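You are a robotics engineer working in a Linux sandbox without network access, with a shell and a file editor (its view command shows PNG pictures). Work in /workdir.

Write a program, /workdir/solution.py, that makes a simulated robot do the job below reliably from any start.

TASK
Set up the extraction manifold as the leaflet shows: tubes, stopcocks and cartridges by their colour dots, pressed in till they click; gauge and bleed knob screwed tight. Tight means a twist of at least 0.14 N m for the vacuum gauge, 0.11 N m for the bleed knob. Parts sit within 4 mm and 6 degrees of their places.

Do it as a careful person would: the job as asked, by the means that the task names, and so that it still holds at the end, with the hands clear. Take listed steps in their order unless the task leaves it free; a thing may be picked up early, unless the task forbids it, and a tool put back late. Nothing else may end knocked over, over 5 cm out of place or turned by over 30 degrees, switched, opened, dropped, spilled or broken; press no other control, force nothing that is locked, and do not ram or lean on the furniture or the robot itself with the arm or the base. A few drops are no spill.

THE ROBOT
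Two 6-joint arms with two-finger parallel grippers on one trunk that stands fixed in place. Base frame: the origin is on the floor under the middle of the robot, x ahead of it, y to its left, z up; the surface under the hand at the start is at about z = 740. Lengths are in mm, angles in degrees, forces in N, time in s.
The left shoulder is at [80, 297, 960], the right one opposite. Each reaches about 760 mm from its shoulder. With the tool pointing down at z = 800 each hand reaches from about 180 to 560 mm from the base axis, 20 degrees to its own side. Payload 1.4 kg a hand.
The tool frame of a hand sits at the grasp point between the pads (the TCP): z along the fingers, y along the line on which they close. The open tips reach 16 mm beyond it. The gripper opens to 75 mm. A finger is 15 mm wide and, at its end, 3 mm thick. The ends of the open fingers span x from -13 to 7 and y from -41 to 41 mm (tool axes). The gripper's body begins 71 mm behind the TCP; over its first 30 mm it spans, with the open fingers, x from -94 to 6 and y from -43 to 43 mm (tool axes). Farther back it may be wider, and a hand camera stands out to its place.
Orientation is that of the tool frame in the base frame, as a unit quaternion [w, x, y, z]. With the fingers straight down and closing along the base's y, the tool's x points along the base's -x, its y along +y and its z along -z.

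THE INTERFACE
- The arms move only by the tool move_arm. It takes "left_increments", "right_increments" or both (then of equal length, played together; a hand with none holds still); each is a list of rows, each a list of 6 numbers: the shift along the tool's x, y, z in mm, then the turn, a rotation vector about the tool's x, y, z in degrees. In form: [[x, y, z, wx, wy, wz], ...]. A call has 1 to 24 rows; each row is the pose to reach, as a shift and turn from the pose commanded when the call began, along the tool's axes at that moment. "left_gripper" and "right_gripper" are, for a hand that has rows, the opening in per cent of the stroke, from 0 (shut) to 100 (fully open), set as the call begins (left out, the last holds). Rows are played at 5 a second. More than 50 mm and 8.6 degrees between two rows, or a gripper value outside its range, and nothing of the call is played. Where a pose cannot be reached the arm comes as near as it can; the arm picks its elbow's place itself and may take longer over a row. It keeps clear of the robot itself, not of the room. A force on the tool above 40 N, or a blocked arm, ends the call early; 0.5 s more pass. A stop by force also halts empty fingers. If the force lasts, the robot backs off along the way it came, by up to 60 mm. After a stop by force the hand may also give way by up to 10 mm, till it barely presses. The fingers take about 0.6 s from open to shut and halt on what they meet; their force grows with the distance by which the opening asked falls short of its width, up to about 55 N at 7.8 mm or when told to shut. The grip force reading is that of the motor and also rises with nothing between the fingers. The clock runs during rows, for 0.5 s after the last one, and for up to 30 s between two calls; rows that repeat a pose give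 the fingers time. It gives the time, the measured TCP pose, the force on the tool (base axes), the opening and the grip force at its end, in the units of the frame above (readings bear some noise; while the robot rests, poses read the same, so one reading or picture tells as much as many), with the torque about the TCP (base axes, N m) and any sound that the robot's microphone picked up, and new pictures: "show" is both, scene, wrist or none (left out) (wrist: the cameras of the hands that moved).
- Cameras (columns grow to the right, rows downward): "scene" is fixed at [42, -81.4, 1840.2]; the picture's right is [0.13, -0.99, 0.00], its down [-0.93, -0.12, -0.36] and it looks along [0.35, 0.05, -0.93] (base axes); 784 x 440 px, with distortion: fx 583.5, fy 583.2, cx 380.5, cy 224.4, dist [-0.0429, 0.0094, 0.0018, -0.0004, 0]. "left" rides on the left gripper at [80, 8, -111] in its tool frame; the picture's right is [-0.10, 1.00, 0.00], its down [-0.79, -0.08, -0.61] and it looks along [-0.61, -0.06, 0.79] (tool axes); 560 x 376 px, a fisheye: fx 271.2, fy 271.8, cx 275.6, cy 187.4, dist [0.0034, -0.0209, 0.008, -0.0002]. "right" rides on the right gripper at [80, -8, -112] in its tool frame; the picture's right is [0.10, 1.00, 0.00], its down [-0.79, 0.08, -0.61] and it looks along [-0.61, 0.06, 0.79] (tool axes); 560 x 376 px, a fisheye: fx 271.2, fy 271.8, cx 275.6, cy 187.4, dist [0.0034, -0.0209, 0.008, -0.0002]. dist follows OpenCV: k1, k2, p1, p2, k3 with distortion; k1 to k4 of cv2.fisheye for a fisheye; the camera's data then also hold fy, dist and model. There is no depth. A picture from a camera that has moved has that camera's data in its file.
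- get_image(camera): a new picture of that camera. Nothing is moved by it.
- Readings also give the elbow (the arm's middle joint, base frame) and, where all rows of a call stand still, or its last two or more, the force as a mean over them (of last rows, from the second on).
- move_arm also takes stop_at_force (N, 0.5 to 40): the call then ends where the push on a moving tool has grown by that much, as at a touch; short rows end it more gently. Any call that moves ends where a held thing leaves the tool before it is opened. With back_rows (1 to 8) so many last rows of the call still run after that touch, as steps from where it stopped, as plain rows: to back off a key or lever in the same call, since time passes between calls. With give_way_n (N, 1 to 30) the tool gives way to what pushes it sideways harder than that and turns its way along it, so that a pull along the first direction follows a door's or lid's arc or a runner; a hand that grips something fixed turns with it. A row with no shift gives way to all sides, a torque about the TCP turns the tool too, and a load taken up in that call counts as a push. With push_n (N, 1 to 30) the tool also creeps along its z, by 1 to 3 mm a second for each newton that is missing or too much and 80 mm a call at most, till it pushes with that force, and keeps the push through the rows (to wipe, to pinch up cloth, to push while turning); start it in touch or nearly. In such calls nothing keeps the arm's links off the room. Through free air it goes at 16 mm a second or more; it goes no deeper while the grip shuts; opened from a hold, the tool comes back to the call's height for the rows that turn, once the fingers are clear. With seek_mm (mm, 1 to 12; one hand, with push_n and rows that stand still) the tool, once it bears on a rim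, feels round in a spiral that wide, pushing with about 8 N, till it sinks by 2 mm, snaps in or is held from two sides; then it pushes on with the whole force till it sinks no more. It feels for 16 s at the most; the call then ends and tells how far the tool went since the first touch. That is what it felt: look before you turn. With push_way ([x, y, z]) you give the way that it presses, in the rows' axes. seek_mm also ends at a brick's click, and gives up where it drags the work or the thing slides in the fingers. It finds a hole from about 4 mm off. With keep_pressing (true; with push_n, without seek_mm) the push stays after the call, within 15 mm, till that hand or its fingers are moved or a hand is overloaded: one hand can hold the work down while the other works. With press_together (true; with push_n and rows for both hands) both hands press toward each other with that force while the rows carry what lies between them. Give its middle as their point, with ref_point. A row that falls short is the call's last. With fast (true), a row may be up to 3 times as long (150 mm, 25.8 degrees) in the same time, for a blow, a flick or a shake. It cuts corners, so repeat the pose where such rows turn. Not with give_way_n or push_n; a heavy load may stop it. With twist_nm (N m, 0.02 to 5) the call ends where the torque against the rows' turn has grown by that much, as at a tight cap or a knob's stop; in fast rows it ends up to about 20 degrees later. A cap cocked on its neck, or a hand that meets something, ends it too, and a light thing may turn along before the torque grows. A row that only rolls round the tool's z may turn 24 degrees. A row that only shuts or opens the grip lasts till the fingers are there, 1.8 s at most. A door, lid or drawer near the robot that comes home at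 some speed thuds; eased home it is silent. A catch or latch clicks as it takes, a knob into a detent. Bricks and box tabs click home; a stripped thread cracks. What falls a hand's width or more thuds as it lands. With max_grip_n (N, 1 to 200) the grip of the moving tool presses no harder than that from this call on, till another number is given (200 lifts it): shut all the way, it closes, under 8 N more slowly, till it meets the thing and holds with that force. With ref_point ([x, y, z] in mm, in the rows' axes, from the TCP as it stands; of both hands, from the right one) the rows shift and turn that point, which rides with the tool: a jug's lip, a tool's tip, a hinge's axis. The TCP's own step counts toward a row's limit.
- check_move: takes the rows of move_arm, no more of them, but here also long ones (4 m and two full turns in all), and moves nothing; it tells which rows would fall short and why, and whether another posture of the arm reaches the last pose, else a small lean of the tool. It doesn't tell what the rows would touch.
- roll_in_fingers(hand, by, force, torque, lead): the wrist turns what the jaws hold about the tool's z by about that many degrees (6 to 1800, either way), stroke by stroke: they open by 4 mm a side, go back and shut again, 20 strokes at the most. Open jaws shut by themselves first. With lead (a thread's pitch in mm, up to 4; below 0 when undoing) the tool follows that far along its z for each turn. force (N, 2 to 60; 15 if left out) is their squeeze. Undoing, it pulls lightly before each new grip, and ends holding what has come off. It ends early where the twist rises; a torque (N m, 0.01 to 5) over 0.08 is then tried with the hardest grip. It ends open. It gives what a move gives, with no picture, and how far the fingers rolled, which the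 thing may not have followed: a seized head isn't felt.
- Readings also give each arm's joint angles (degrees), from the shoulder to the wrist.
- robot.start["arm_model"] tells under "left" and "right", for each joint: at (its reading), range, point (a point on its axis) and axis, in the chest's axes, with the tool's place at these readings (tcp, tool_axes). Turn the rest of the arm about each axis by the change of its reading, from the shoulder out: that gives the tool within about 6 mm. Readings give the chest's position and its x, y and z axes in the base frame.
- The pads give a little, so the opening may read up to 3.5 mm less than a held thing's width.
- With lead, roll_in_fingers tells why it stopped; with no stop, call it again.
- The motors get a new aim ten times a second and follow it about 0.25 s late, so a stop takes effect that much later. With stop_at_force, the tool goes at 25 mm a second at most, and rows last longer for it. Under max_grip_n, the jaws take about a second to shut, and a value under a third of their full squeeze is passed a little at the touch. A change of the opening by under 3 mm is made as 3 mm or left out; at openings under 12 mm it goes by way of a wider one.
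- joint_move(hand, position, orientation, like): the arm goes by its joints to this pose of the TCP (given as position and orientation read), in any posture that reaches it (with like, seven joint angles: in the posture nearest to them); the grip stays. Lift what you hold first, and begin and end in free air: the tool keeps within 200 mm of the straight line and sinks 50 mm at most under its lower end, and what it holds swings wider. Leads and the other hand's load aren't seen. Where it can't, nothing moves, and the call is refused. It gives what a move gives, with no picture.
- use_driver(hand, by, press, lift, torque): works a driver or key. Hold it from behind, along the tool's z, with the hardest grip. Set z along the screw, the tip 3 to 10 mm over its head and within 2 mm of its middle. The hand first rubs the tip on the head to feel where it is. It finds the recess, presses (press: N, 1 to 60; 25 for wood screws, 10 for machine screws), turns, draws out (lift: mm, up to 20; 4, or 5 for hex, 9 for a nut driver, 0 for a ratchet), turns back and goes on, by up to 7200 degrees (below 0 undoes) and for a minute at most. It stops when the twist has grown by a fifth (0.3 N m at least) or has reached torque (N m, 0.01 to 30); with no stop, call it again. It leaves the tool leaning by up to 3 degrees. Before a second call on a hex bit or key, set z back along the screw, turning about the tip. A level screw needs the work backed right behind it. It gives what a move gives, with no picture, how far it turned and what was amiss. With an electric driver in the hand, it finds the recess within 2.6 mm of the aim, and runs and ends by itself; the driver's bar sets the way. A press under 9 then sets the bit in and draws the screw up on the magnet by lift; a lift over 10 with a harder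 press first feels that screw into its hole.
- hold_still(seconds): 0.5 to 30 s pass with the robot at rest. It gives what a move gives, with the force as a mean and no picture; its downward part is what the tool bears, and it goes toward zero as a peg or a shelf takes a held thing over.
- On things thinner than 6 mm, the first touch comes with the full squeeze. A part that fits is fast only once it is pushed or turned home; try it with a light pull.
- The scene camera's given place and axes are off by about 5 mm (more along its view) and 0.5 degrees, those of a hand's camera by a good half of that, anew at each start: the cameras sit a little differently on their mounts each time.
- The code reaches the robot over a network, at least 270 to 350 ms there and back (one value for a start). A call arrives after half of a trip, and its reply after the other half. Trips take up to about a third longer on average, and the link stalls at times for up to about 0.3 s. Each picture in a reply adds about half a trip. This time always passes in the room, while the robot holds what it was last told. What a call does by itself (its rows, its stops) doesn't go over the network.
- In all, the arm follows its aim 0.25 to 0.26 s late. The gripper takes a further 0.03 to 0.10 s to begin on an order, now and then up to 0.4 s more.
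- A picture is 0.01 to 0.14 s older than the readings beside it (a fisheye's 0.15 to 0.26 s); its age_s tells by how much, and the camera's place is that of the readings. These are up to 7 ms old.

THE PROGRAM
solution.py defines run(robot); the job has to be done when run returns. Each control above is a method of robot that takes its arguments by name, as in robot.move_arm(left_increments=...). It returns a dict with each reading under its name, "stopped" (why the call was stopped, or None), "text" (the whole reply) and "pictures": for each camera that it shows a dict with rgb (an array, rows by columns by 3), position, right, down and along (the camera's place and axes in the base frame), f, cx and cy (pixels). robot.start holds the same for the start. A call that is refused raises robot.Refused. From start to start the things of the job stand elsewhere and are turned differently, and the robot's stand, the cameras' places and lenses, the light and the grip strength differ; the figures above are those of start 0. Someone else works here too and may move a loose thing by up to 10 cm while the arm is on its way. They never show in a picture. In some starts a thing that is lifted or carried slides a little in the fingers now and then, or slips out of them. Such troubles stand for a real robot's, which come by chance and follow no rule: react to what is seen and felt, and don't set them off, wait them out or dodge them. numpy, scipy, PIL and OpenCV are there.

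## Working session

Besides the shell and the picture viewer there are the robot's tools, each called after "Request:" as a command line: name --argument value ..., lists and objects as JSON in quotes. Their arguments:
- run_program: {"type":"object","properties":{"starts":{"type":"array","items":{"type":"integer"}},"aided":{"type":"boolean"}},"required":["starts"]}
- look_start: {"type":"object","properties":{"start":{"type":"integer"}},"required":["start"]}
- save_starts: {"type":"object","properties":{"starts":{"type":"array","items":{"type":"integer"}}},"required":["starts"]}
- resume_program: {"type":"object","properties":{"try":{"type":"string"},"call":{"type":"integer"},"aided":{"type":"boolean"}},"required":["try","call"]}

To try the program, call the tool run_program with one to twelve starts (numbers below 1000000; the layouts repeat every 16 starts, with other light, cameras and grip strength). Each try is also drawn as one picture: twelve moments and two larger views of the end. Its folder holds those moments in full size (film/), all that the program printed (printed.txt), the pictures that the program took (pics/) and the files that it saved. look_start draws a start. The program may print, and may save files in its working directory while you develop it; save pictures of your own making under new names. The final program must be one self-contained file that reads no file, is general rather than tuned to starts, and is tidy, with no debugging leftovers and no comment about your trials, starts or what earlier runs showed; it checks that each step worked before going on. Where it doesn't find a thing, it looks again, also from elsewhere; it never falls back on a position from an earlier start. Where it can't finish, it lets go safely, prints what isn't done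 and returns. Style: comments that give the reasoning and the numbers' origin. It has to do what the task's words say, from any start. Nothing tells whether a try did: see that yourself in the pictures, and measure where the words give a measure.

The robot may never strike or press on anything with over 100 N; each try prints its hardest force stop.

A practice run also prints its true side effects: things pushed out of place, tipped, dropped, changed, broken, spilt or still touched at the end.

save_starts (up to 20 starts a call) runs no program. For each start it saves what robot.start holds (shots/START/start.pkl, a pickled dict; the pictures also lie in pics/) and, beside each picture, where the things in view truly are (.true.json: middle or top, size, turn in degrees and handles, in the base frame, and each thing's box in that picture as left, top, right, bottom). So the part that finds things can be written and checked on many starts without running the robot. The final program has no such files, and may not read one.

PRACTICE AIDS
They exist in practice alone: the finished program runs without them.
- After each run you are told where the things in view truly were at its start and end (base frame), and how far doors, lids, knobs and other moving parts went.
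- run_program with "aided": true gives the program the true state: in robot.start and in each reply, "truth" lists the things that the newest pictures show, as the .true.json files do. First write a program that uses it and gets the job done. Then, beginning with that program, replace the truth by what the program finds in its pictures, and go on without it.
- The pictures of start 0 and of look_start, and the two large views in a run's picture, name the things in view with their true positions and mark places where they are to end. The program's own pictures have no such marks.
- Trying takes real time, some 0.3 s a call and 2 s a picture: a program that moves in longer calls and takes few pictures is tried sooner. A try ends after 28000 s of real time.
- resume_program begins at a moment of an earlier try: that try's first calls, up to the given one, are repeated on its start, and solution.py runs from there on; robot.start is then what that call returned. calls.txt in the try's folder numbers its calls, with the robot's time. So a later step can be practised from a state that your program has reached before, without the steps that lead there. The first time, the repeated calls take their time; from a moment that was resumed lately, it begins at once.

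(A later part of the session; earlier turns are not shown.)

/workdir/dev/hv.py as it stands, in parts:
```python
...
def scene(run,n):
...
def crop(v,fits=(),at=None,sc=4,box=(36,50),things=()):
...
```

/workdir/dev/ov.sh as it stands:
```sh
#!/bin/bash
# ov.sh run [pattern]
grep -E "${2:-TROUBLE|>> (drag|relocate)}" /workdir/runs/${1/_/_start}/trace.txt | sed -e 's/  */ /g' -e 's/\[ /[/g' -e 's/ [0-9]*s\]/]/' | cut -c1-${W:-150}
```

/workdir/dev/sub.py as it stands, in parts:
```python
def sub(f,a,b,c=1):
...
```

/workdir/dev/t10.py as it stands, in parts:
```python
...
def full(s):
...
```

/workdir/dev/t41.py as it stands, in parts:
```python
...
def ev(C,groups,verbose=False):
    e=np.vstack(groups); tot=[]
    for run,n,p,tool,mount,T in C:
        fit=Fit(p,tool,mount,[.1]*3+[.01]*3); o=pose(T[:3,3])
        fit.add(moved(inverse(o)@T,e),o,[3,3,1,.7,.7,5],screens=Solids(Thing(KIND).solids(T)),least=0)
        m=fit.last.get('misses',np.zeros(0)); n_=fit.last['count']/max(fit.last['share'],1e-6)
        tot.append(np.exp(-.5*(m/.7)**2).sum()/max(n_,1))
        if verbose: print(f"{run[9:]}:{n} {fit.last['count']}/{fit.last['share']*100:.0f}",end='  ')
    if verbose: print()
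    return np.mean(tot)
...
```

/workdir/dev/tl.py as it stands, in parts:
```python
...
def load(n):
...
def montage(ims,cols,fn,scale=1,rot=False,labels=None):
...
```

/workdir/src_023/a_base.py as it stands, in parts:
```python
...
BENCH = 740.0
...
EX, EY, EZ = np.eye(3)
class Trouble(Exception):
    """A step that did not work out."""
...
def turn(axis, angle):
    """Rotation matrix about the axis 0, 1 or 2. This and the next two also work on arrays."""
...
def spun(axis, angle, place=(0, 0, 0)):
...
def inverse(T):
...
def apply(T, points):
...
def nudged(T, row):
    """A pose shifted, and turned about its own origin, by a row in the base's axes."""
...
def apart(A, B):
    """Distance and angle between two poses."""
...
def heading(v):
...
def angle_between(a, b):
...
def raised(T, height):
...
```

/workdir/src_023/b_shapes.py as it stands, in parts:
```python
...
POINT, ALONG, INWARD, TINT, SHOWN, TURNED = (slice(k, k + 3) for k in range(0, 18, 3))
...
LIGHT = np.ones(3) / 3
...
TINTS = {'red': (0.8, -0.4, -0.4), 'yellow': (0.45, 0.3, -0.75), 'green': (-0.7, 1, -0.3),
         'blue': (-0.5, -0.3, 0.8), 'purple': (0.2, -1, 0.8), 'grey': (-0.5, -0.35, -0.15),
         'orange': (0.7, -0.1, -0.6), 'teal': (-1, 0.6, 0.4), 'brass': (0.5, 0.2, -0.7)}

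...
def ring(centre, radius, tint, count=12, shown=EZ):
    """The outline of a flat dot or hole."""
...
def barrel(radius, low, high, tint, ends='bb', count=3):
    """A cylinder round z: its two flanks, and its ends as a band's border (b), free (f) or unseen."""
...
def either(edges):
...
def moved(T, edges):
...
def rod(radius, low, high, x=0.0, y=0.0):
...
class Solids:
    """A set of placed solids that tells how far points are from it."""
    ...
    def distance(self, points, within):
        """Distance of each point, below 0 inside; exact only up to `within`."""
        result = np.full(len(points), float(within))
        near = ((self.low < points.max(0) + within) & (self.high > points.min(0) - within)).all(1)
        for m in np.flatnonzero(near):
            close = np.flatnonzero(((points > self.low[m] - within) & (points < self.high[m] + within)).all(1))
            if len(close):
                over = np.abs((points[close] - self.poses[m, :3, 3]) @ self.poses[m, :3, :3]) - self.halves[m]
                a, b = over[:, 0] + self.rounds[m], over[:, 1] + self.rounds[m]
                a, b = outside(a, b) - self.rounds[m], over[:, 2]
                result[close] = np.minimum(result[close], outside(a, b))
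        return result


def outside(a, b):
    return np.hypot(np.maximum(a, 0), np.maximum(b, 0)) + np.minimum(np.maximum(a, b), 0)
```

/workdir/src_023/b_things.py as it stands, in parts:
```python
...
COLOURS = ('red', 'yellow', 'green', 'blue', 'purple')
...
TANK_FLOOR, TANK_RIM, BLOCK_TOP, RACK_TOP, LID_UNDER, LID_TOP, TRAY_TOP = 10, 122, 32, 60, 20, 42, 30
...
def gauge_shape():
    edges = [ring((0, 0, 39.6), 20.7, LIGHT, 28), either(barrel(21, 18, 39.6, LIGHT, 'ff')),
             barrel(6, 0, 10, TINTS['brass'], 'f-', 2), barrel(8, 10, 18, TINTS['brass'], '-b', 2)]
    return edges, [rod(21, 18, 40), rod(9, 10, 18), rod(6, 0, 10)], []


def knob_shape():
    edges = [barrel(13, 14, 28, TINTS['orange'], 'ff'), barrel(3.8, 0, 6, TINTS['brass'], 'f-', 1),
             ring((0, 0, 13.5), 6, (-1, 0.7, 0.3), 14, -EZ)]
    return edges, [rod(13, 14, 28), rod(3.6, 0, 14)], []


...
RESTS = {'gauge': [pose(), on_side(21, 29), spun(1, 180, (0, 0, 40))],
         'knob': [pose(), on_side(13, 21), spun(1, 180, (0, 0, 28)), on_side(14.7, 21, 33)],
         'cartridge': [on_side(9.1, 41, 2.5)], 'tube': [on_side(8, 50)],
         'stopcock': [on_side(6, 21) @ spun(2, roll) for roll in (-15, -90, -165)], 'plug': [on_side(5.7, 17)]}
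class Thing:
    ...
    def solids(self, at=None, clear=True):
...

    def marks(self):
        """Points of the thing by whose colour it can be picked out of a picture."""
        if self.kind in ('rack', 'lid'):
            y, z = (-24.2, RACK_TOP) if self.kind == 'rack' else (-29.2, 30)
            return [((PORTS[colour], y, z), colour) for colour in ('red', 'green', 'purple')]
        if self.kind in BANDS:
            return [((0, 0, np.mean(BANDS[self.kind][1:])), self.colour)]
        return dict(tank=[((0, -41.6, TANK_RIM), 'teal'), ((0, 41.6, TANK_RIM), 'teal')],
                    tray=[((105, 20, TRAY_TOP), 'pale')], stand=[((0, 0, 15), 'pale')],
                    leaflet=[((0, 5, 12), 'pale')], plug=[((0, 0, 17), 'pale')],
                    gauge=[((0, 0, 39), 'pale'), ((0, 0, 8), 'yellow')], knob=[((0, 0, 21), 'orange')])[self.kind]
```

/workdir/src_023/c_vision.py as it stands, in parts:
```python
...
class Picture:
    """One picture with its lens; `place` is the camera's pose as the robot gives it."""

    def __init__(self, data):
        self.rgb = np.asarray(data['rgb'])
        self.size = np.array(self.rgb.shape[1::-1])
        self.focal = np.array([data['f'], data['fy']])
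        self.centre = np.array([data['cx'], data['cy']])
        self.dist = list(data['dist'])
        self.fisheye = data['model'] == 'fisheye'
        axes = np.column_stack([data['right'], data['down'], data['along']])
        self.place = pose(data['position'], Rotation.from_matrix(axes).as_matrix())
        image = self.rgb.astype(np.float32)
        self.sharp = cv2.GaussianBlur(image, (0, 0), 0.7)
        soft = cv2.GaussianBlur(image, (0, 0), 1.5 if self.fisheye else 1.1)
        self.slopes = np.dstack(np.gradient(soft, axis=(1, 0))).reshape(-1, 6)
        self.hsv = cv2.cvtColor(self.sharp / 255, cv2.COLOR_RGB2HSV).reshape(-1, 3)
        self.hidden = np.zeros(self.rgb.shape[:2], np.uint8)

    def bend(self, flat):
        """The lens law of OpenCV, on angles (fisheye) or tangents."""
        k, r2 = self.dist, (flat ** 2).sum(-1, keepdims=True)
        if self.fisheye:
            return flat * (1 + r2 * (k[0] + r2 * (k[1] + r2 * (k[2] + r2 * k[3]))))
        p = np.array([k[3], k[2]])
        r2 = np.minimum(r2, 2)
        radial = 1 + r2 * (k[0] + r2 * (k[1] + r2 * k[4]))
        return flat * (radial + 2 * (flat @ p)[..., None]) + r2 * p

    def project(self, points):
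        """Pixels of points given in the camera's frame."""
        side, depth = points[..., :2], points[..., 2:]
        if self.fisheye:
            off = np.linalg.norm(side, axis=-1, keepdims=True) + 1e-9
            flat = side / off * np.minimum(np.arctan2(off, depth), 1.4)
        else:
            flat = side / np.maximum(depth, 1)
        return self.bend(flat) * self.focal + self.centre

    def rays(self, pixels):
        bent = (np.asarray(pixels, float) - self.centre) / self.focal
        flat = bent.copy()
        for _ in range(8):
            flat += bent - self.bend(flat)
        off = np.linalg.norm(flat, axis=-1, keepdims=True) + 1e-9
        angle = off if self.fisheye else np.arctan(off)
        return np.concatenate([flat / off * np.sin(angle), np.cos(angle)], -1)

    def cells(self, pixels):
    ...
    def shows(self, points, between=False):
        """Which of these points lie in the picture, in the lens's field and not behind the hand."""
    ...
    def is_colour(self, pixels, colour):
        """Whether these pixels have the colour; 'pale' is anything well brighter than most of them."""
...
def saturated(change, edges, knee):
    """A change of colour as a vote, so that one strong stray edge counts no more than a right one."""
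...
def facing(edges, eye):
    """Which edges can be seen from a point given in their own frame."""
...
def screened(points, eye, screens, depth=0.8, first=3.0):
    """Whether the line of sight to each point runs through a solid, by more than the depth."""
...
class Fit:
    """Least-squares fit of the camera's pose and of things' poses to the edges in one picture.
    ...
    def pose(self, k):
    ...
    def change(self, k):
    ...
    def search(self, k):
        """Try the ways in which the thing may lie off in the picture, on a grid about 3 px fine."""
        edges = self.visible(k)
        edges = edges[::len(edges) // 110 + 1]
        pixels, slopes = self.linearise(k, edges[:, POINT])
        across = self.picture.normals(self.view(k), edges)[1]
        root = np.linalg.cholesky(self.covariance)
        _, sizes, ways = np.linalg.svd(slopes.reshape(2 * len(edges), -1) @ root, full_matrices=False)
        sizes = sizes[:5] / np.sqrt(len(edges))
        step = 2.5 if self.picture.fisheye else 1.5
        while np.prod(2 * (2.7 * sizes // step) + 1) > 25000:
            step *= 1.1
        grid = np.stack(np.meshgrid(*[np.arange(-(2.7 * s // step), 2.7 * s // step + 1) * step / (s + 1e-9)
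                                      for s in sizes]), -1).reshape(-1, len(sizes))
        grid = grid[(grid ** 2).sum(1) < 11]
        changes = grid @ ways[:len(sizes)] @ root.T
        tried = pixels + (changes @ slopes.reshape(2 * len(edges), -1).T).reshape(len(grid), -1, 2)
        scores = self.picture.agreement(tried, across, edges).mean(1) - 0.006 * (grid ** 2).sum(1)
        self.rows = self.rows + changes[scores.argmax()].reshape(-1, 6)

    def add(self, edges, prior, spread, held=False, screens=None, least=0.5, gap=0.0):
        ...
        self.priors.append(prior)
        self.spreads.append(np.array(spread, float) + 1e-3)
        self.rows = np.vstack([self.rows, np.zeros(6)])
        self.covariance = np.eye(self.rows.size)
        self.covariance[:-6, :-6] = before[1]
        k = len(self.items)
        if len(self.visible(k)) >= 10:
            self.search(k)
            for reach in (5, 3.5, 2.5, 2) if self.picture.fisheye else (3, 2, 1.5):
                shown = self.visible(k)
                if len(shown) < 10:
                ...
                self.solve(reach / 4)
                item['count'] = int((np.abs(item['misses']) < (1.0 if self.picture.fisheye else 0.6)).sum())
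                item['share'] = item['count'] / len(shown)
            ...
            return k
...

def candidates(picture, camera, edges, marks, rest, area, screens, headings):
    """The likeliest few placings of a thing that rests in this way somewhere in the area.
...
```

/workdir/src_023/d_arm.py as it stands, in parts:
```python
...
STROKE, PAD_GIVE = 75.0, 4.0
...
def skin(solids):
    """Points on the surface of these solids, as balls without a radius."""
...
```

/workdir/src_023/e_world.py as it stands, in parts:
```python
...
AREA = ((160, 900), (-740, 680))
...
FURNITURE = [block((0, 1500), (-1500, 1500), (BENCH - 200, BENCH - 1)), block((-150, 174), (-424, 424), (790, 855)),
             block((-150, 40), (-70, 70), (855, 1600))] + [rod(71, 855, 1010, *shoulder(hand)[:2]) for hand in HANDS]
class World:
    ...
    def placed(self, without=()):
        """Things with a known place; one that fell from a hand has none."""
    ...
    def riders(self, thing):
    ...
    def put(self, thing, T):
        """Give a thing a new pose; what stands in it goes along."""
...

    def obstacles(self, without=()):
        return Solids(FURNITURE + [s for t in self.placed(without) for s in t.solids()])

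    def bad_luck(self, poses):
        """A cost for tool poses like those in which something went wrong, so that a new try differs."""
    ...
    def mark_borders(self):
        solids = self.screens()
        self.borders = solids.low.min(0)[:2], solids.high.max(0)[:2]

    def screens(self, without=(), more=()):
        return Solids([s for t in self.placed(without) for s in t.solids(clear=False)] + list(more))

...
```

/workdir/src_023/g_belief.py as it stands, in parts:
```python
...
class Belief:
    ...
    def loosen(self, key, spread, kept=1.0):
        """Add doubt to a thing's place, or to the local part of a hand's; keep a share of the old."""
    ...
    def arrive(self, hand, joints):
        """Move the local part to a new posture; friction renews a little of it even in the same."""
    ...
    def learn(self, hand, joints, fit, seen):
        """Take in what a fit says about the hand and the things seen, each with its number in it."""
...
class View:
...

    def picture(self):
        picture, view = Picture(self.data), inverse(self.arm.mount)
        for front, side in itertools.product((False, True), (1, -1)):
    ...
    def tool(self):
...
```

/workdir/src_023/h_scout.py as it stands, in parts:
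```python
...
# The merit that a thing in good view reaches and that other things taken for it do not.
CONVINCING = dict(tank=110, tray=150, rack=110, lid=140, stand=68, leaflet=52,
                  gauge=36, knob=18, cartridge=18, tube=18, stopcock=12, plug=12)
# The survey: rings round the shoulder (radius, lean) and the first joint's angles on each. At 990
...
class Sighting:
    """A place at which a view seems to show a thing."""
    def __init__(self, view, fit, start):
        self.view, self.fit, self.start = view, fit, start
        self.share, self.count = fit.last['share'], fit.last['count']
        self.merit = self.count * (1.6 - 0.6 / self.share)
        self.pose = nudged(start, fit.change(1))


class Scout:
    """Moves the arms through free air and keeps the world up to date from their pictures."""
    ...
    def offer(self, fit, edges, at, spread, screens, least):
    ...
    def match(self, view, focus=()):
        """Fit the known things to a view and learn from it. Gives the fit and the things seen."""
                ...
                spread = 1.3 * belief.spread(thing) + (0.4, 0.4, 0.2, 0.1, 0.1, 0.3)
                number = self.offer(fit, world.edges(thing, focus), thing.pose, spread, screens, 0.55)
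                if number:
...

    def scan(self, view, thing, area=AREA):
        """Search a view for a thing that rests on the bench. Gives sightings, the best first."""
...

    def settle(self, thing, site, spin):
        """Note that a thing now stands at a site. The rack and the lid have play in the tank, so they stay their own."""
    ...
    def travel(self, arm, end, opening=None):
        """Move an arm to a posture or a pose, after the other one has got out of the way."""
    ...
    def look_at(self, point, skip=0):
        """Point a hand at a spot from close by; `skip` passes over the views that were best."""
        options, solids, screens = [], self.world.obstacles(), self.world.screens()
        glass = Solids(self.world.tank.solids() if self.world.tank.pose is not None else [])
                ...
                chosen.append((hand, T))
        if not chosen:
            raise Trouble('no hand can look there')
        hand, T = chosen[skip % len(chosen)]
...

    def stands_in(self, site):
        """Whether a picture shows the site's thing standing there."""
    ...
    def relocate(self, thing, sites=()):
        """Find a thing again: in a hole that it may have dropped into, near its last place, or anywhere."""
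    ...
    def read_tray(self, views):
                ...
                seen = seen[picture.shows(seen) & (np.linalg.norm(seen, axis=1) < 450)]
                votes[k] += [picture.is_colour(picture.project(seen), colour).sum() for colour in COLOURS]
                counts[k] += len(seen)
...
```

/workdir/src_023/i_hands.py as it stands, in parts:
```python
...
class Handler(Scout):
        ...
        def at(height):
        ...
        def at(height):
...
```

```bash
cd /workdir/dev; export OMP_NUM_THREADS=1; cat > e1.py <<'E'
from sub import sub
import re
# ---- models
sub('b_things.py','''    edges = [ring((0, 0, 39.6), 20.7, LIGHT, 28), either(barrel(21, 18, 39.6, LIGHT, 'ff')),
             barrel(6, 0, 10, TINTS['brass'], 'f-', 2), barrel(8, 10, 18, TINTS['brass'], '-b', 2)]''',
'''    edges = [ring((0, 0, 39.6), 20.6, LIGHT, 28), either(barrel(20.8, 18.6, 39.6, LIGHT, 'ff')),
             barrel(5.3, 0, 10, TINTS['brass'], 'f-', 2), barrel(8.8, 10, 18, TINTS['brass'], '--', 2)]''')
sub('b_things.py','rod(9, 10, 18), rod(6, 0, 10)]','rod(9, 10, 18), rod(5.3, 0, 10)]')
sub('b_things.py','''    edges = [barrel(13, 14, 28, TINTS['orange'], 'ff'), barrel(3.8, 0, 6, TINTS['brass'], 'f-', 1),
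             ring((0, 0, 13.5), 6, (-1, 0.7, 0.3), 14, -EZ)]''',
'''    edges = [barrel(12.9, 13.4, 28.4, TINTS['orange'], 'ff'), barrel(3.6, 0, 9.7, TINTS['brass'], 'f-', 2),
             barrel(7, 9.7, 13.4, TINTS['brass'], '--', 1), ring((0, 0, 9.7), 7, (-1, 0.7, 0.3), 14, -EZ)]''')
sub('b_things.py',"for colour in ('red', 'green', 'purple')]","for colour in COLOURS]")
sub('b_things.py',"gauge=[((0, 0, 39), 'pale'), ((0, 0, 8), 'yellow')]","gauge=[((0, 0, 36), 'pale'), ((0, 0, 8), 'yellow')]")
# ---- only the hands' fisheyes are used
sub('c_vision.py','"""One picture with its lens;','"""A hand\'s picture with its fisheye lens;')
sub('c_vision.py',"        self.fisheye = data['model'] == 'fisheye'\n","")
sub('c_vision.py',"1.5 if self.fisheye else 1.1","1.5")
sub('c_vision.py','''        """The lens law of OpenCV, on angles (fisheye) or tangents."""
        k, r2 = self.dist, (flat ** 2).sum(-1, keepdims=True)
        if self.fisheye:
            return flat * (1 + r2 * (k[0] + r2 * (k[1] + r2 * (k[2] + r2 * k[3]))))
        p = np.array([k[3], k[2]])
        r2 = np.minimum(r2, 2)
        radial = 1 + r2 * (k[0] + r2 * (k[1] + r2 * k[4]))
        return flat * (radial + 2 * (flat @ p)[..., None]) + r2 * p
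''','''        """The lens law of cv2.fisheye, on angles from the axis."""
        k, r2 = self.dist, (flat ** 2).sum(-1, keepdims=True)
        return flat * (1 + r2 * (k[0] + r2 * (k[1] + r2 * (k[2] + r2 * k[3]))))
''')
sub('c_vision.py','''        if self.fisheye:
            off = np.linalg.norm(side, axis=-1, keepdims=True) + 1e-9
            flat = side / off * np.minimum(np.arctan2(off, depth), 1.4)
        else:
            flat = side / np.maximum(depth, 1)
        return self.bend(flat) * self.focal + self.centre''','''        off = np.linalg.norm(side, axis=-1, keepdims=True) + 1e-9
        return self.bend(side / off * np.minimum(np.arctan2(off, depth), 1.4)) * self.focal + self.centre''')
sub('c_vision.py','''        angle = off if self.fisheye else np.arctan(off)
        return np.concatenate([flat / off * np.sin(angle), np.cos(angle)], -1)''','''        return np.concatenate([flat / off * np.sin(off), np.cos(off)], -1)''')
sub('c_vision.py',"step = 2.5 if self.picture.fisheye else 1.5","step = 2.5")
sub('c_vision.py',"(5, 3.5, 2.5, 2) if self.picture.fisheye else (3, 2, 1.5)","(5, 3.5, 2.5, 2)")
sub('c_vision.py',"(1.0 if self.picture.fisheye else 0.6)","1")
s=open('/workdir/src/c_vision.py').read()
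s=s[:s.index('def candidates(')]+'''def contrast(picture, camera, edges, axes, origins, count):
    """-1 to 1 for each origin: how well the picture bears out so many edges of a thing placed there."""
    view, shown = inverse(camera), edges[facing(edges, (camera[:3, 3] - np.median(origins, 0)) @ axes)]
    some = shown[np.linspace(0, len(shown) - 1, min(count, len(shown))).astype(int)]
    steps = some[:, POINT] + np.array([2.5, -2.5])[:, None, None] * some[:, INWARD]
    seen = apply(view, origins)[:, None, None] + steps @ (view[:3, :3] @ axes).T
    colours = picture.sharp.reshape(-1, 3)[picture.cells(picture.project(seen.astype(np.float32)))]
    return saturated(((colours[:, 0] - colours[:, 1]) * some[:, TINT]).sum(-1), some, 15).sum(1) / max(len(some), 10)


def best_few(scored):
    chosen = []
    for score, T in sorted(scored, key=lambda pair: -pair[0])[:120]:
        if score > 0.1 and len(chosen) < 4 and all(max(np.divide(apart(T, other), (15, 25))) > 1 for other in chosen):
            chosen.append(T)
    return chosen


def candidates(picture, camera, edges, marks, rest, ground, screens, headings):
    """The likeliest few poses of a thing that rests in this way on one of the ground's points.

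    Each spot of the right colour is tried as one of the thing's marks, at each of the headings.
    """
    view, eye = inverse(camera), camera[:3, 3]
    edges, scored = moved(rest, edges), []
    for point, colour in marks:
        point = apply(rest, point)
        spots = ground[np.linalg.norm(ground - eye, axis=1) < 600] + point[2] * EZ
        spots = spots[picture.shows(apply(view, spots))]
        if len(spots):
            spots = spots[picture.is_colour(picture.project(apply(view, spots)), colour)]
        if len(spots) * len(headings) > 300000:
            spots = spots[(np.rint((spots[:, :2] - spots[0, :2]) / 4) % 2 == 0).all(1)]
        if len(spots):
            spots = spots[~screened(spots, eye, screens, -2, 0.1)]
        for axes in turn(2, headings) if len(spots) else ():
            origins = spots - axes @ point
            # A few edges weed out most spots; all of them then rank the rest.
            for count, kept in ((16, 40), (90, 3)):
                scores = contrast(picture, camera, edges, axes, origins, count)
                best = np.argsort(-scores)[:kept]
                origins, scores = origins[best], scores[best]
            scored += [(score, pose(origin, axes)) for score, origin in zip(scores, origins)]
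    return [T @ rest for T in best_few(scored)]


def candidates_askew(picture, camera, edges, dots):
    """The likeliest few poses of the rack or the lid, however they lean.

    Three evenly spaced dots fix the line on which all lie; the roll about that line is tried out.
    """
    pixels, rays, scored = np.indices(picture.size).T.reshape(-1, 2), [], []
    for _, colour in dots:
        mask = picture.is_colour(pixels, colour).reshape(picture.hidden.shape).astype(np.uint8)
        stats, middles = cv2.connectedComponentsWithStats(mask)[2:]
        areas = stats[1:, cv2.CC_STAT_AREA]
        rays.append([camera[:3, :3] @ picture.rays(middles[k + 1]) for k in np.argsort(-areas)[:5] if areas[k] > 20])
    for trio in ((0, 2, 4), (0, 1, 2), (1, 2, 3), (2, 3, 4)):
        first, _, last = (np.array(dots[k][0]) for k in trio)
        for a, b, c in itertools.product(*(rays[k] for k in trio)):
            depths = np.linalg.lstsq(np.column_stack([a, c]), 2 * b, rcond=None)[0]
            ends = depths[:, None] * [a, c]
            if depths.min() > 0.6 and angle_between(ends.sum(0), b) < 0.4 and angle_between(a, c) > 7:
                ends *= (last - first)[0] / np.linalg.norm(ends[1] - ends[0])
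                along = ends[1] - ends[0]
                for axes in turn(2, heading(along)) @ turn(1, angle_between(along, EZ) - 90) @ turn(0, np.arange(-96, 97, 6)):
                    origin = camera[:3, 3] + ends[0] - axes @ first
                    scored.append((contrast(picture, camera, edges, axes, origin[None], 200)[0], pose(origin, axes)))
    return best_few(scored)
'''
open('/workdir/src/c_vision.py','w').write(s)
sub('b_shapes.py','''        return result


def outside''','''        return result

    def top(self, points):
        """How high the solids, which have to stand upright, reach over or under each point."""
        heights = np.full(points.shape[:-1], BENCH)
        for T, half, high in zip(self.poses, self.halves, self.high):
            inside = (np.abs((points[..., :2] - T[:2, 3]) @ T[:2, :2]) < half[:2]).all(-1)
            heights[inside] = np.maximum(heights[inside], high[2])
        return heights


def outside''')
sub('e_world.py','''    def obstacles(self, without=()):
        return Solids(FURNITURE + [s for t in self.placed(without) for s in t.solids()])
''','''    def obstacles(self, without=(), more=()):
        return Solids(FURNITURE + [s for t in self.placed(without) for s in t.solids()] + list(more))

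    def fallen(self):
        """The solids of things that fell from a hand, as high as they can have landed."""
        return [s for t in self.things if t.astray for s in t.solids(raised(t.pose, min(0, BENCH + TANK_RIM - t.pose[2, 3])))]

    def ground(self, area, thing):
        """Points on which a thing may rest: the bench, and for one that fell also the large things."""
        points = np.stack(np.meshgrid(*[np.arange(*span, 4.0) for span in area], BENCH), -1).reshape(-1, 3)
        if thing.astray:
            large = [t for t in self.placed([thing, self.leaflet]) if t.kind not in RESTS]
            points[:, 2] = Solids([s for t in large for s in t.solids(clear=False)]).top(points)
        return points
''')
sub('e_world.py','''        solids = self.screens()
        self.borders''','''        solids = Solids([s for t in self.placed() for s in t.solids()])
        self.borders''')
sub('e_world.py',"return Solids([s for t in self.placed(without) for s in t.solids(clear=False)] + list(more))","return Solids(FURNITURE[1:] + [s for t in self.placed(without) for s in t.solids(clear=False)] + list(more))")
# ---- scout
sub('h_scout.py',"rack=110, lid=140, stand=68, leaflet=52,\n                  gauge=36","rack=105, lid=135, stand=68, leaflet=52,\n                  gauge=34")
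sub('h_scout.py','''        self.share, self.count = fit.last['share'], fit.last['count']
        self.merit = self.count * (1.6 - 0.6 / self.share)
        self.pose = nudged(start, fit.change(1))
''','''        self.share, self.count = fit.last['share'], fit.last['count']
        # An edge that is found counts for it, one that is missing a little less against it.
        self.merit = self.count * (1.6 - 0.6 / self.share)
        self.pose = nudged(start, fit.change(1))
        self.middle = self.pose[:3, 3] + fit.last['edges'][:, POINT].mean(0)
''')
sub('h_scout.py',"number = self.offer(fit, world.edges(thing, focus), thing.pose, spread, screens, 0.55)",
"# The gauge's steel mirrors the bench, so half of its outline may not show.\n                least = 0.43 if thing is world.gauge else 0.57\n                number = self.offer(fit, world.edges(thing, focus), thing.pose, spread, screens, least)")
s=open('/workdir/src/h_scout.py').read()
a,b=s.index('    def scan('),s.index('    def settle(')
s=s[:a]+'''    def sight(self, view, thing, start):
        """Match a thing near a pose in one view. Gives a sighting, or None."""
        world, fit = self.world, Fit(view.picture(), view.tool(), view.arm.mount, [0.1] * 3 + [0.01] * 3)
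        # What the camera's pose may be off by shows as a thing that floats or leans.
        doubt = self.belief.spread(view.arm.hand, view.joints) + 3 * (not thing.rests(start))
        spread = [4, 4, 2 + doubt[:3].max(), *[0.5 + doubt[3:].max()] * 2, 8 if thing.kind in RESTS else 2.5]
        screens = world.screens([thing] + world.riders(thing), thing.solids(start, False))
        return self.offer(fit, world.edges(thing), start, spread, screens, 0.43) and Sighting(view, fit, start)

    def scan(self, view, thing, area=AREA):
        """Search a view for a thing. Gives sightings, the best first."""
        world, picture, camera = self.world, view.picture(), view.camera()
        taken = Solids([s for t in world.placed([thing] + world.riders(thing)) for s in t.solids(clear=t is not world.tank)])
        edges, ground, starts = world.edges(thing), world.ground(area, thing), []
        dotted = thing in (world.rack, world.lid)
        for rest in RESTS.get(thing.kind, [pose()]):
            if thing.kind in RESTS:
                headings = [0] if abs(rest[2, 2]) > 0.9 else range(0, 360, 9)
            else:
                headings = range(-135, -45, 2) if thing is world.leaflet else range(0, 360, 4)
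            starts += candidates(picture, camera, edges, thing.marks()[::1 + dotted], rest, ground, taken, headings)
        if dotted and thing.astray:
            starts += candidates_askew(picture, camera, edges, thing.marks())
        sightings = [self.sight(view, thing, start) for start in starts]
        return sorted(filter(None, sightings), key=lambda sighting: -sighting.merit)

    def accept(self, thing, sighting):
        view, flat = sighting.view, thing.rests(sighting.start)
        self.world.put(thing, sighting.start)
        thing.seat, thing.astray = None, False
        self.belief.loosen(thing, (40, 40, 0.3, 0.1, 0.1, 10) if flat else (40, 40, 10, 5, 5, 10), kept=0)
        self.belief.arrive(view.arm.hand, view.joints)
        self.belief.learn(view.arm.hand, view.joints, sighting.fit, {thing: 1})
        thing.depth = 0.0 if flat else self.world.sunk(thing)

'''+s[b:]
a,b=s.index('        if not chosen:\n'),s.index('    def stands_in(')
s=s[:a]+'''        if len(chosen) <= skip:
            raise Trouble('no hand can look there')
        hand, T = chosen[skip]
        self.travel(self.arms[hand], T, STROKE)
        return self.arms[hand].view()

    def inspect(self, thing, point, radius):
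        """Look for a thing round a spot from close by, and take it into the world if it is there.

        From one side a small thing can look the same in two poses, so unless one pose stands out,
        there are more views and each pose is judged by all of them.
        """
        area = [(max(middle - radius, low), min(middle + radius, high)) for middle, (low, high) in zip(point, AREA)]
        point = np.array([*point[:2], BENCH + (20 if thing.kind in RESTS else 80)])
        views, starts, need = [], [], CONVINCING[thing.kind]
        for skip in range(4 if thing.astray else 3):
            try:
                views.append(self.look_at(point, skip))
            except Trouble:
                continue
            self.match(views[-1])
            starts += [sighting.start for sighting in self.scan(views[-1], thing, area)[:4]]
            rows = [list(filter(None, (self.sight(view, thing, start) for view in views))) for start in starts]
            # A pose askew has more freedom to fit, so it has to be clearly the better one.
            rows = [(sum(s.merit for s in row) * (1 if thing.rests(row[0].start) else 0.85), max(row, key=lambda s: s.merit))
                    for row in rows if row]
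            merit, best = max(rows, key=lambda row: row[0], default=(0, None))
            if merit > need / 2:
                point = best.middle
                rivals = [other for other, s in rows if max(apart(s.pose, best.pose)) > 20]
                plain = best.share > 0.8 and max(rivals, default=0) < 0.6 * merit
                if merit > (1 if plain else 1.4) * need and (plain or len(views) > 1):
                    self.accept(thing, best)
                    for view in views:
                        self.match(view, [thing])
                    return True
            elif skip and not thing.astray:
                break
        return False

    def search(self, thing, views):
        """Find a thing in the views of a tour: whatever looks like it gets a closer look."""
        doubtful, tried = [], []

        def holds(sighting):
            if any(np.linalg.norm(sighting.middle - other) < 25 for other in tried):
                return False
            tried.append(sighting.middle)
            return self.inspect(thing, sighting.middle, 50 if thing.kind in RESTS else 170)

        def support(sighting):
            return sum(s.merit ** 2 for s in doubtful if np.linalg.norm(s.middle - sighting.middle) < 12)

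        for view in views:
            for sighting in self.scan(view, thing)[:2]:
                if sighting.merit >= 0.8 * CONVINCING[thing.kind] and sighting.share > 0.75 and holds(sighting):
                    return
                doubtful.append(sighting)
        if not any(len(tried) < 8 and holds(sighting) for sighting in sorted(doubtful, key=support, reverse=True)):
            raise Trouble(f'the {thing.name} is not to be seen')

    def confirm(self, arm, thing):
        """Check from the hand's picture that a thing, or the tray that it stands in, has not been moved."""
        loose = thing if thing.seat is None else thing.seat
        seen = self.match(arm.view(), [thing])[1]
        if not (loose in seen or loose is self.world.tank or loose.depth or loose.vouched):
            before, loose.astray = loose.pose, True
            self.relocate(loose)
            # Found at the same place, it is only hard to see from here.
            loose.vouched = apart(before, loose.pose)[0] < 6
            raise Trouble(f'the {loose.name} was not seen where it had been')

'''+s[b:]
open('/workdir/src/h_scout.py','w').write(s)
sub('h_scout.py',"options, solids, screens = [], self.world.obstacles(), self.world.screens()","options, solids, screens = [], self.world.obstacles(more=self.world.fallen()), self.world.screens()")
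sub('b_things.py','''    def marks(self):''','''    def rests(self, at):
        """Whether this is a pose in which it lies on the bench."""
        return any(np.abs(at[2] - raised(rest, BENCH)[2]).max() < 1e-3 for rest in RESTS.get(self.kind, [pose()]))

    def marks(self):''')
sub('e_world.py','''    def bad_luck(''','''    def sunk(self, thing):
        """How far a thing reaches down into the tank."""
        points = apply(inverse(self.tank.pose), skin(thing.solids())[:, :3])
        return np.max(TANK_RIM - points[(np.abs(points[:, :2]) < (111, 38)).all(1), 2], initial=0)

    def bad_luck(''')
sub('g_belief.py','''    def picture(self):
        picture, view''','''    @functools.lru_cache(maxsize=24)
    def picture(self):
        picture, view''')
E
python e1.py; grep -n "picture()" ../src/*.py | cut -c1-140; python - <<'E'
from lib import *
for run,n in (('023_start8',354),('023_start15',256)):
    for i,name,kw,o in load(run+'*'):
        if i==n: print([l for l in o['text'].split('\n') if 'reach' in l])
E
```

```text
../src/h_scout.py:44:        picture, tool, camera = view.picture(), view.tool(), inverse(view.camera())
../src/h_scout.py:92:        world, fit = self.world, Fit(view.picture(), view.tool(), view.arm.mount, [0.1] * 3 + [0.01] * 3)
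../src/h_scout.py:101:        world, picture, camera = self.world, view.picture(), view.camera()
../src/h_scout.py:271:            picture, camera = view.picture(), view.camera()
['left hand out of reach, approached as far as the arm can: row 9 (row 9: the arm is stretched; short by 6.0 mm and 0.0 degrees)']
["left hand out of reach, approached as far as the arm can: row 6 (row 6: the arm would meet the robot's body; short by 9.0 mm and 0.0 degrees)"]
```

```bash
cd /workdir/dev; export OMP_NUM_THREADS=1; sed -i 's/lru_cache(maxsize=24)/lru_cache(maxsize=4)/' ../src/g_belief.py; W=130 ./ov.sh 022_13 'look|seize|relocate|found rack' | awk -F'[][]' '$2>60 && $2<215' | sed -e 's/ d \[.*\] sp \[[^]]*\]//' | cut -c1-110
cat > t43.py <<'E'
from hv import *
import time
class B:
    def spread(s,h,j=None): return s.v.r['spread']
def prep(run,n):
    job,v=scene(run,n); job.belief=B(); job.belief.v=v; v.joints=None; return job,v
def show(ss): return ' '.join(f'{s.merit:.0f}/{s.share*100:.0f}@{s.middle[0]:.0f},{s.middle[1]:.0f},{s.middle[2]:.0f}^{s.pose[2,2]:.2f}h{heading(s.pose[:,2]):.0f}' for s in ss[:3])
if __name__=='__main__':
  for run,n,kind,c,r in [('023_start3',473,'lid',(528,-109),250),('023_start3',475,'lid',(528,-109),250),('023_start3',460,'lid',(470,-370),250),('023_start8',257,'rack',(537,-363),250),('023_start11',50,'rack',(573,-342),170),('023_start5',84,'gauge',(487,-18),140),('023_start5',89,'gauge',(487,-18),140),('023_start6',52,'gauge',(251,-368),50),('023_start6',56,'gauge',(251,-368),50),('023_start2',66,'gauge',(533,-275),140),
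     ('023_start12',167,'knob',(277,2),140),('023_start12',177,'knob',(277,2),140),('023_start12',128,'knob',(281,-391),140),('023_start2',140,'knob',(205,-373),140),('023_start2',148,'knob',(205,-373),140)]:
    job,v=prep(run,n); t=getattr(job.world,kind); t.astray=True; t.pose=pose((*c,900)); t0=time.time()
    ss=job.scan(v,t,[(m-r,m+r) for m in c]); print(run[9:],n,kind,show(ss),f'{time.time()-t0:.1f}s')
E
python t43.py
```

```text
[65] look l lid:110/83 stand:53/91 gauge:48/80
[65] >> seize gauge@bench[243.2 -118.1 740. ] left lean20 tilt0 h30
[68] look l lid:77/75 rack:59/71 stand:65/96 gauge:48/80
[70] look l lid:54/65 rack:63/70 stand:60/92 gauge:41/66
[76] look l lid:116/64 tray:359/91 tank:83/98 rack:64/97 stand:39/98 leaflet:35/95
[78] look l tray:361/90 tank:71/93 stand:24/92 leaflet:32/91 HELD [0.4 -0.3 0.8 0.2 
[89] look l tray:225/75 tank:38/95 leaflet:57/90
[129] >> seize knob@bench[333. -270.1 740. ] right lean30 tilt0 h22
[134] look r tank:49/82 rack:60/76 stand:70/90 tray:237/56 knob:32/86
[136] look r tank:40/85 rack:54/76 stand:69/88 knob:33/89
[143] look r tray:282/67 tank:44/83 lid:47/92 leaflet:28/70 HELD [0.3 0.1 0.2 -0. 
[145] look r tray:246/68 tank:35/95 lid:37/90 leaflet:27/71 HELD [0.4 0.2 0.1 0. -0.8
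[155] look r tray:171/66 tank:42/86 leaflet:41/79
[205] >> seize rack@bench[407.4 -269.9 740.7] right lean40 tilt0 h97
[209] look r lid:166/95 rack:106/68 tank:31/84 leaflet:61/85
[211] look r lid:130/87 rack:102/66 tank:29/91 leaflet:58/82
3 473 lid 157/87@514,-110,888^0.97h1 9/43@507,-110,878^0.69h2 0.6s
3 475 lid 129/83@515,-111,889^0.97h-0 5/45@493,-113,871^0.12h2 0.5s
3 460 lid 173/91@465,-374,771^1.00h22 173/91@465,-374,771^1.00h17 15/68@508,-116,799^0.63h-0 0.4s
8 257 rack 117/91@536,-355,797^1.00h-80 116/91@537,-355,797^1.00h-58 115/90@539,-345,795^1.00h71 0.4s
11 50 rack 110/88@566,-342,797^1.00h75 110/88@565,-342,797^1.00h71 90/79@551,-342,790^1.00h151 0.4s
5 84 gauge 10/46@479,-28,761^0.00h174 0.6s
5 89 gauge 10/51@623,25,765^1.00h8 0.4s
6 52 gauge 37/72@231,-371,760^0.01h-170 13/57@214,-372,761^-0.00h12 9/48@218,-374,760^1.00h-107 0.2s
6 56 gauge 9/51@232,-380,760^-0.00h-160 0.2s
2 66 gauge 43/83@534,-275,760^1.00h-125 25/63@547,-243,762^0.00h-114 11/48@547,-247,761^0.00h-134 0.5s
12 167 knob 20/61@282,15,753^0.00h61 20/71@288,26,753^-0.00h-128 16/65@282,24,751^0.54h-58 0.2s
12 177 knob 35/95@283,16,753^-0.00h62 17/64@289,17,753^0.00h134 8/56@284,16,751^0.54h70 0.2s
12 128 knob 33/77@311,-484,753^-1.00h58 19/88@309,-480,751^0.54h118 14/63@312,-487,751^-0.00h115 0.2s
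2 140 knob 27/86@206,-381,750^0.54h89 26/100@206,-373,754^1.00h124 18/68@208,-381,751^0.54h121 0.2s
2 148 knob 27/84@207,-381,750^0.55h114 25/79@205,-381,750^0.54h74 24/100@206,-373,754^1.00h54 0.2s
```

```bash
cd /workdir/dev; export OMP_NUM_THREADS=1; sed -i "s/'brass': (0.5, 0.2, -0.7)/'brass': (0, 0.8, -0.8)/" ../src/b_shapes.py; cat > t44.py <<'E'
from t43 import *
A=[];L=[]
for run,n,kind,xy,h in [('023_start5',84,'gauge',(479,-28),180),('023_start5',89,'gauge',(479,-28),180),('023_start6',52,'gauge',(231,-371),-170),('023_start6',56,'gauge',(231,-371),-170),('023_start12',167,'knob',(283,16),62)]:
    job,v=prep(run,n); t=getattr(job.world,kind); R=spun(2,h)@RESTS[kind][1]; m=apply(R,t.edges[:,POINT].mean(0)); T=pose((xy[0]-m[0],xy[1]-m[1],BENCH))@R
    fit=Fit(v.picture(),v.tool(),v.arm.mount,[.1]*3+[.01]*3); job.offer(fit,t.edges,T,[4,4,3,.8,.8,8],job.world.screens([t],t.solids(T)),0)
    print(n,fit.change(1),fit.last['count'],fit.last['share'],v.r['spread'])
    A.append(crop(v,[fit],apply(inverse(v.tool())@T,(0,0,20)),sc=4,box=(45,45))); L.append(f'{run[9:]}:{n}')
montage(A,5,'a',labels=L)
E
python t44.py
```

```text
84 [-0.4  0.2  0.1 -0.   0.1 -5.8] 32 0.4507042253521127 [1.1 0.9 0.6 0.1 0.1 0.1]
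89 [-0.1  1.3  0.7  0.   0.2 -3.2] 29 0.6904761904761905 [1.1 0.8 0.5 0.1 0.1 0.1]
52 [-0.   0.2 -1.1 -0.1  0.6  0.7] 53 0.7910447761194029 [1.5 1.2 0.8 0.1 0.1 0.2]
56 [-1.7  0.   0.6 -0.   0.1  0.2] 18 0.42857142857142855 [1.2 1.2 0.7 0.1 0.2 0.2]
167 [-0.7 -0.6 -0.3  0.  -0.  -1.3] 32 0.5925925925925926 [0.8 0.9 0.5 0.1 0.1 0.1]
```

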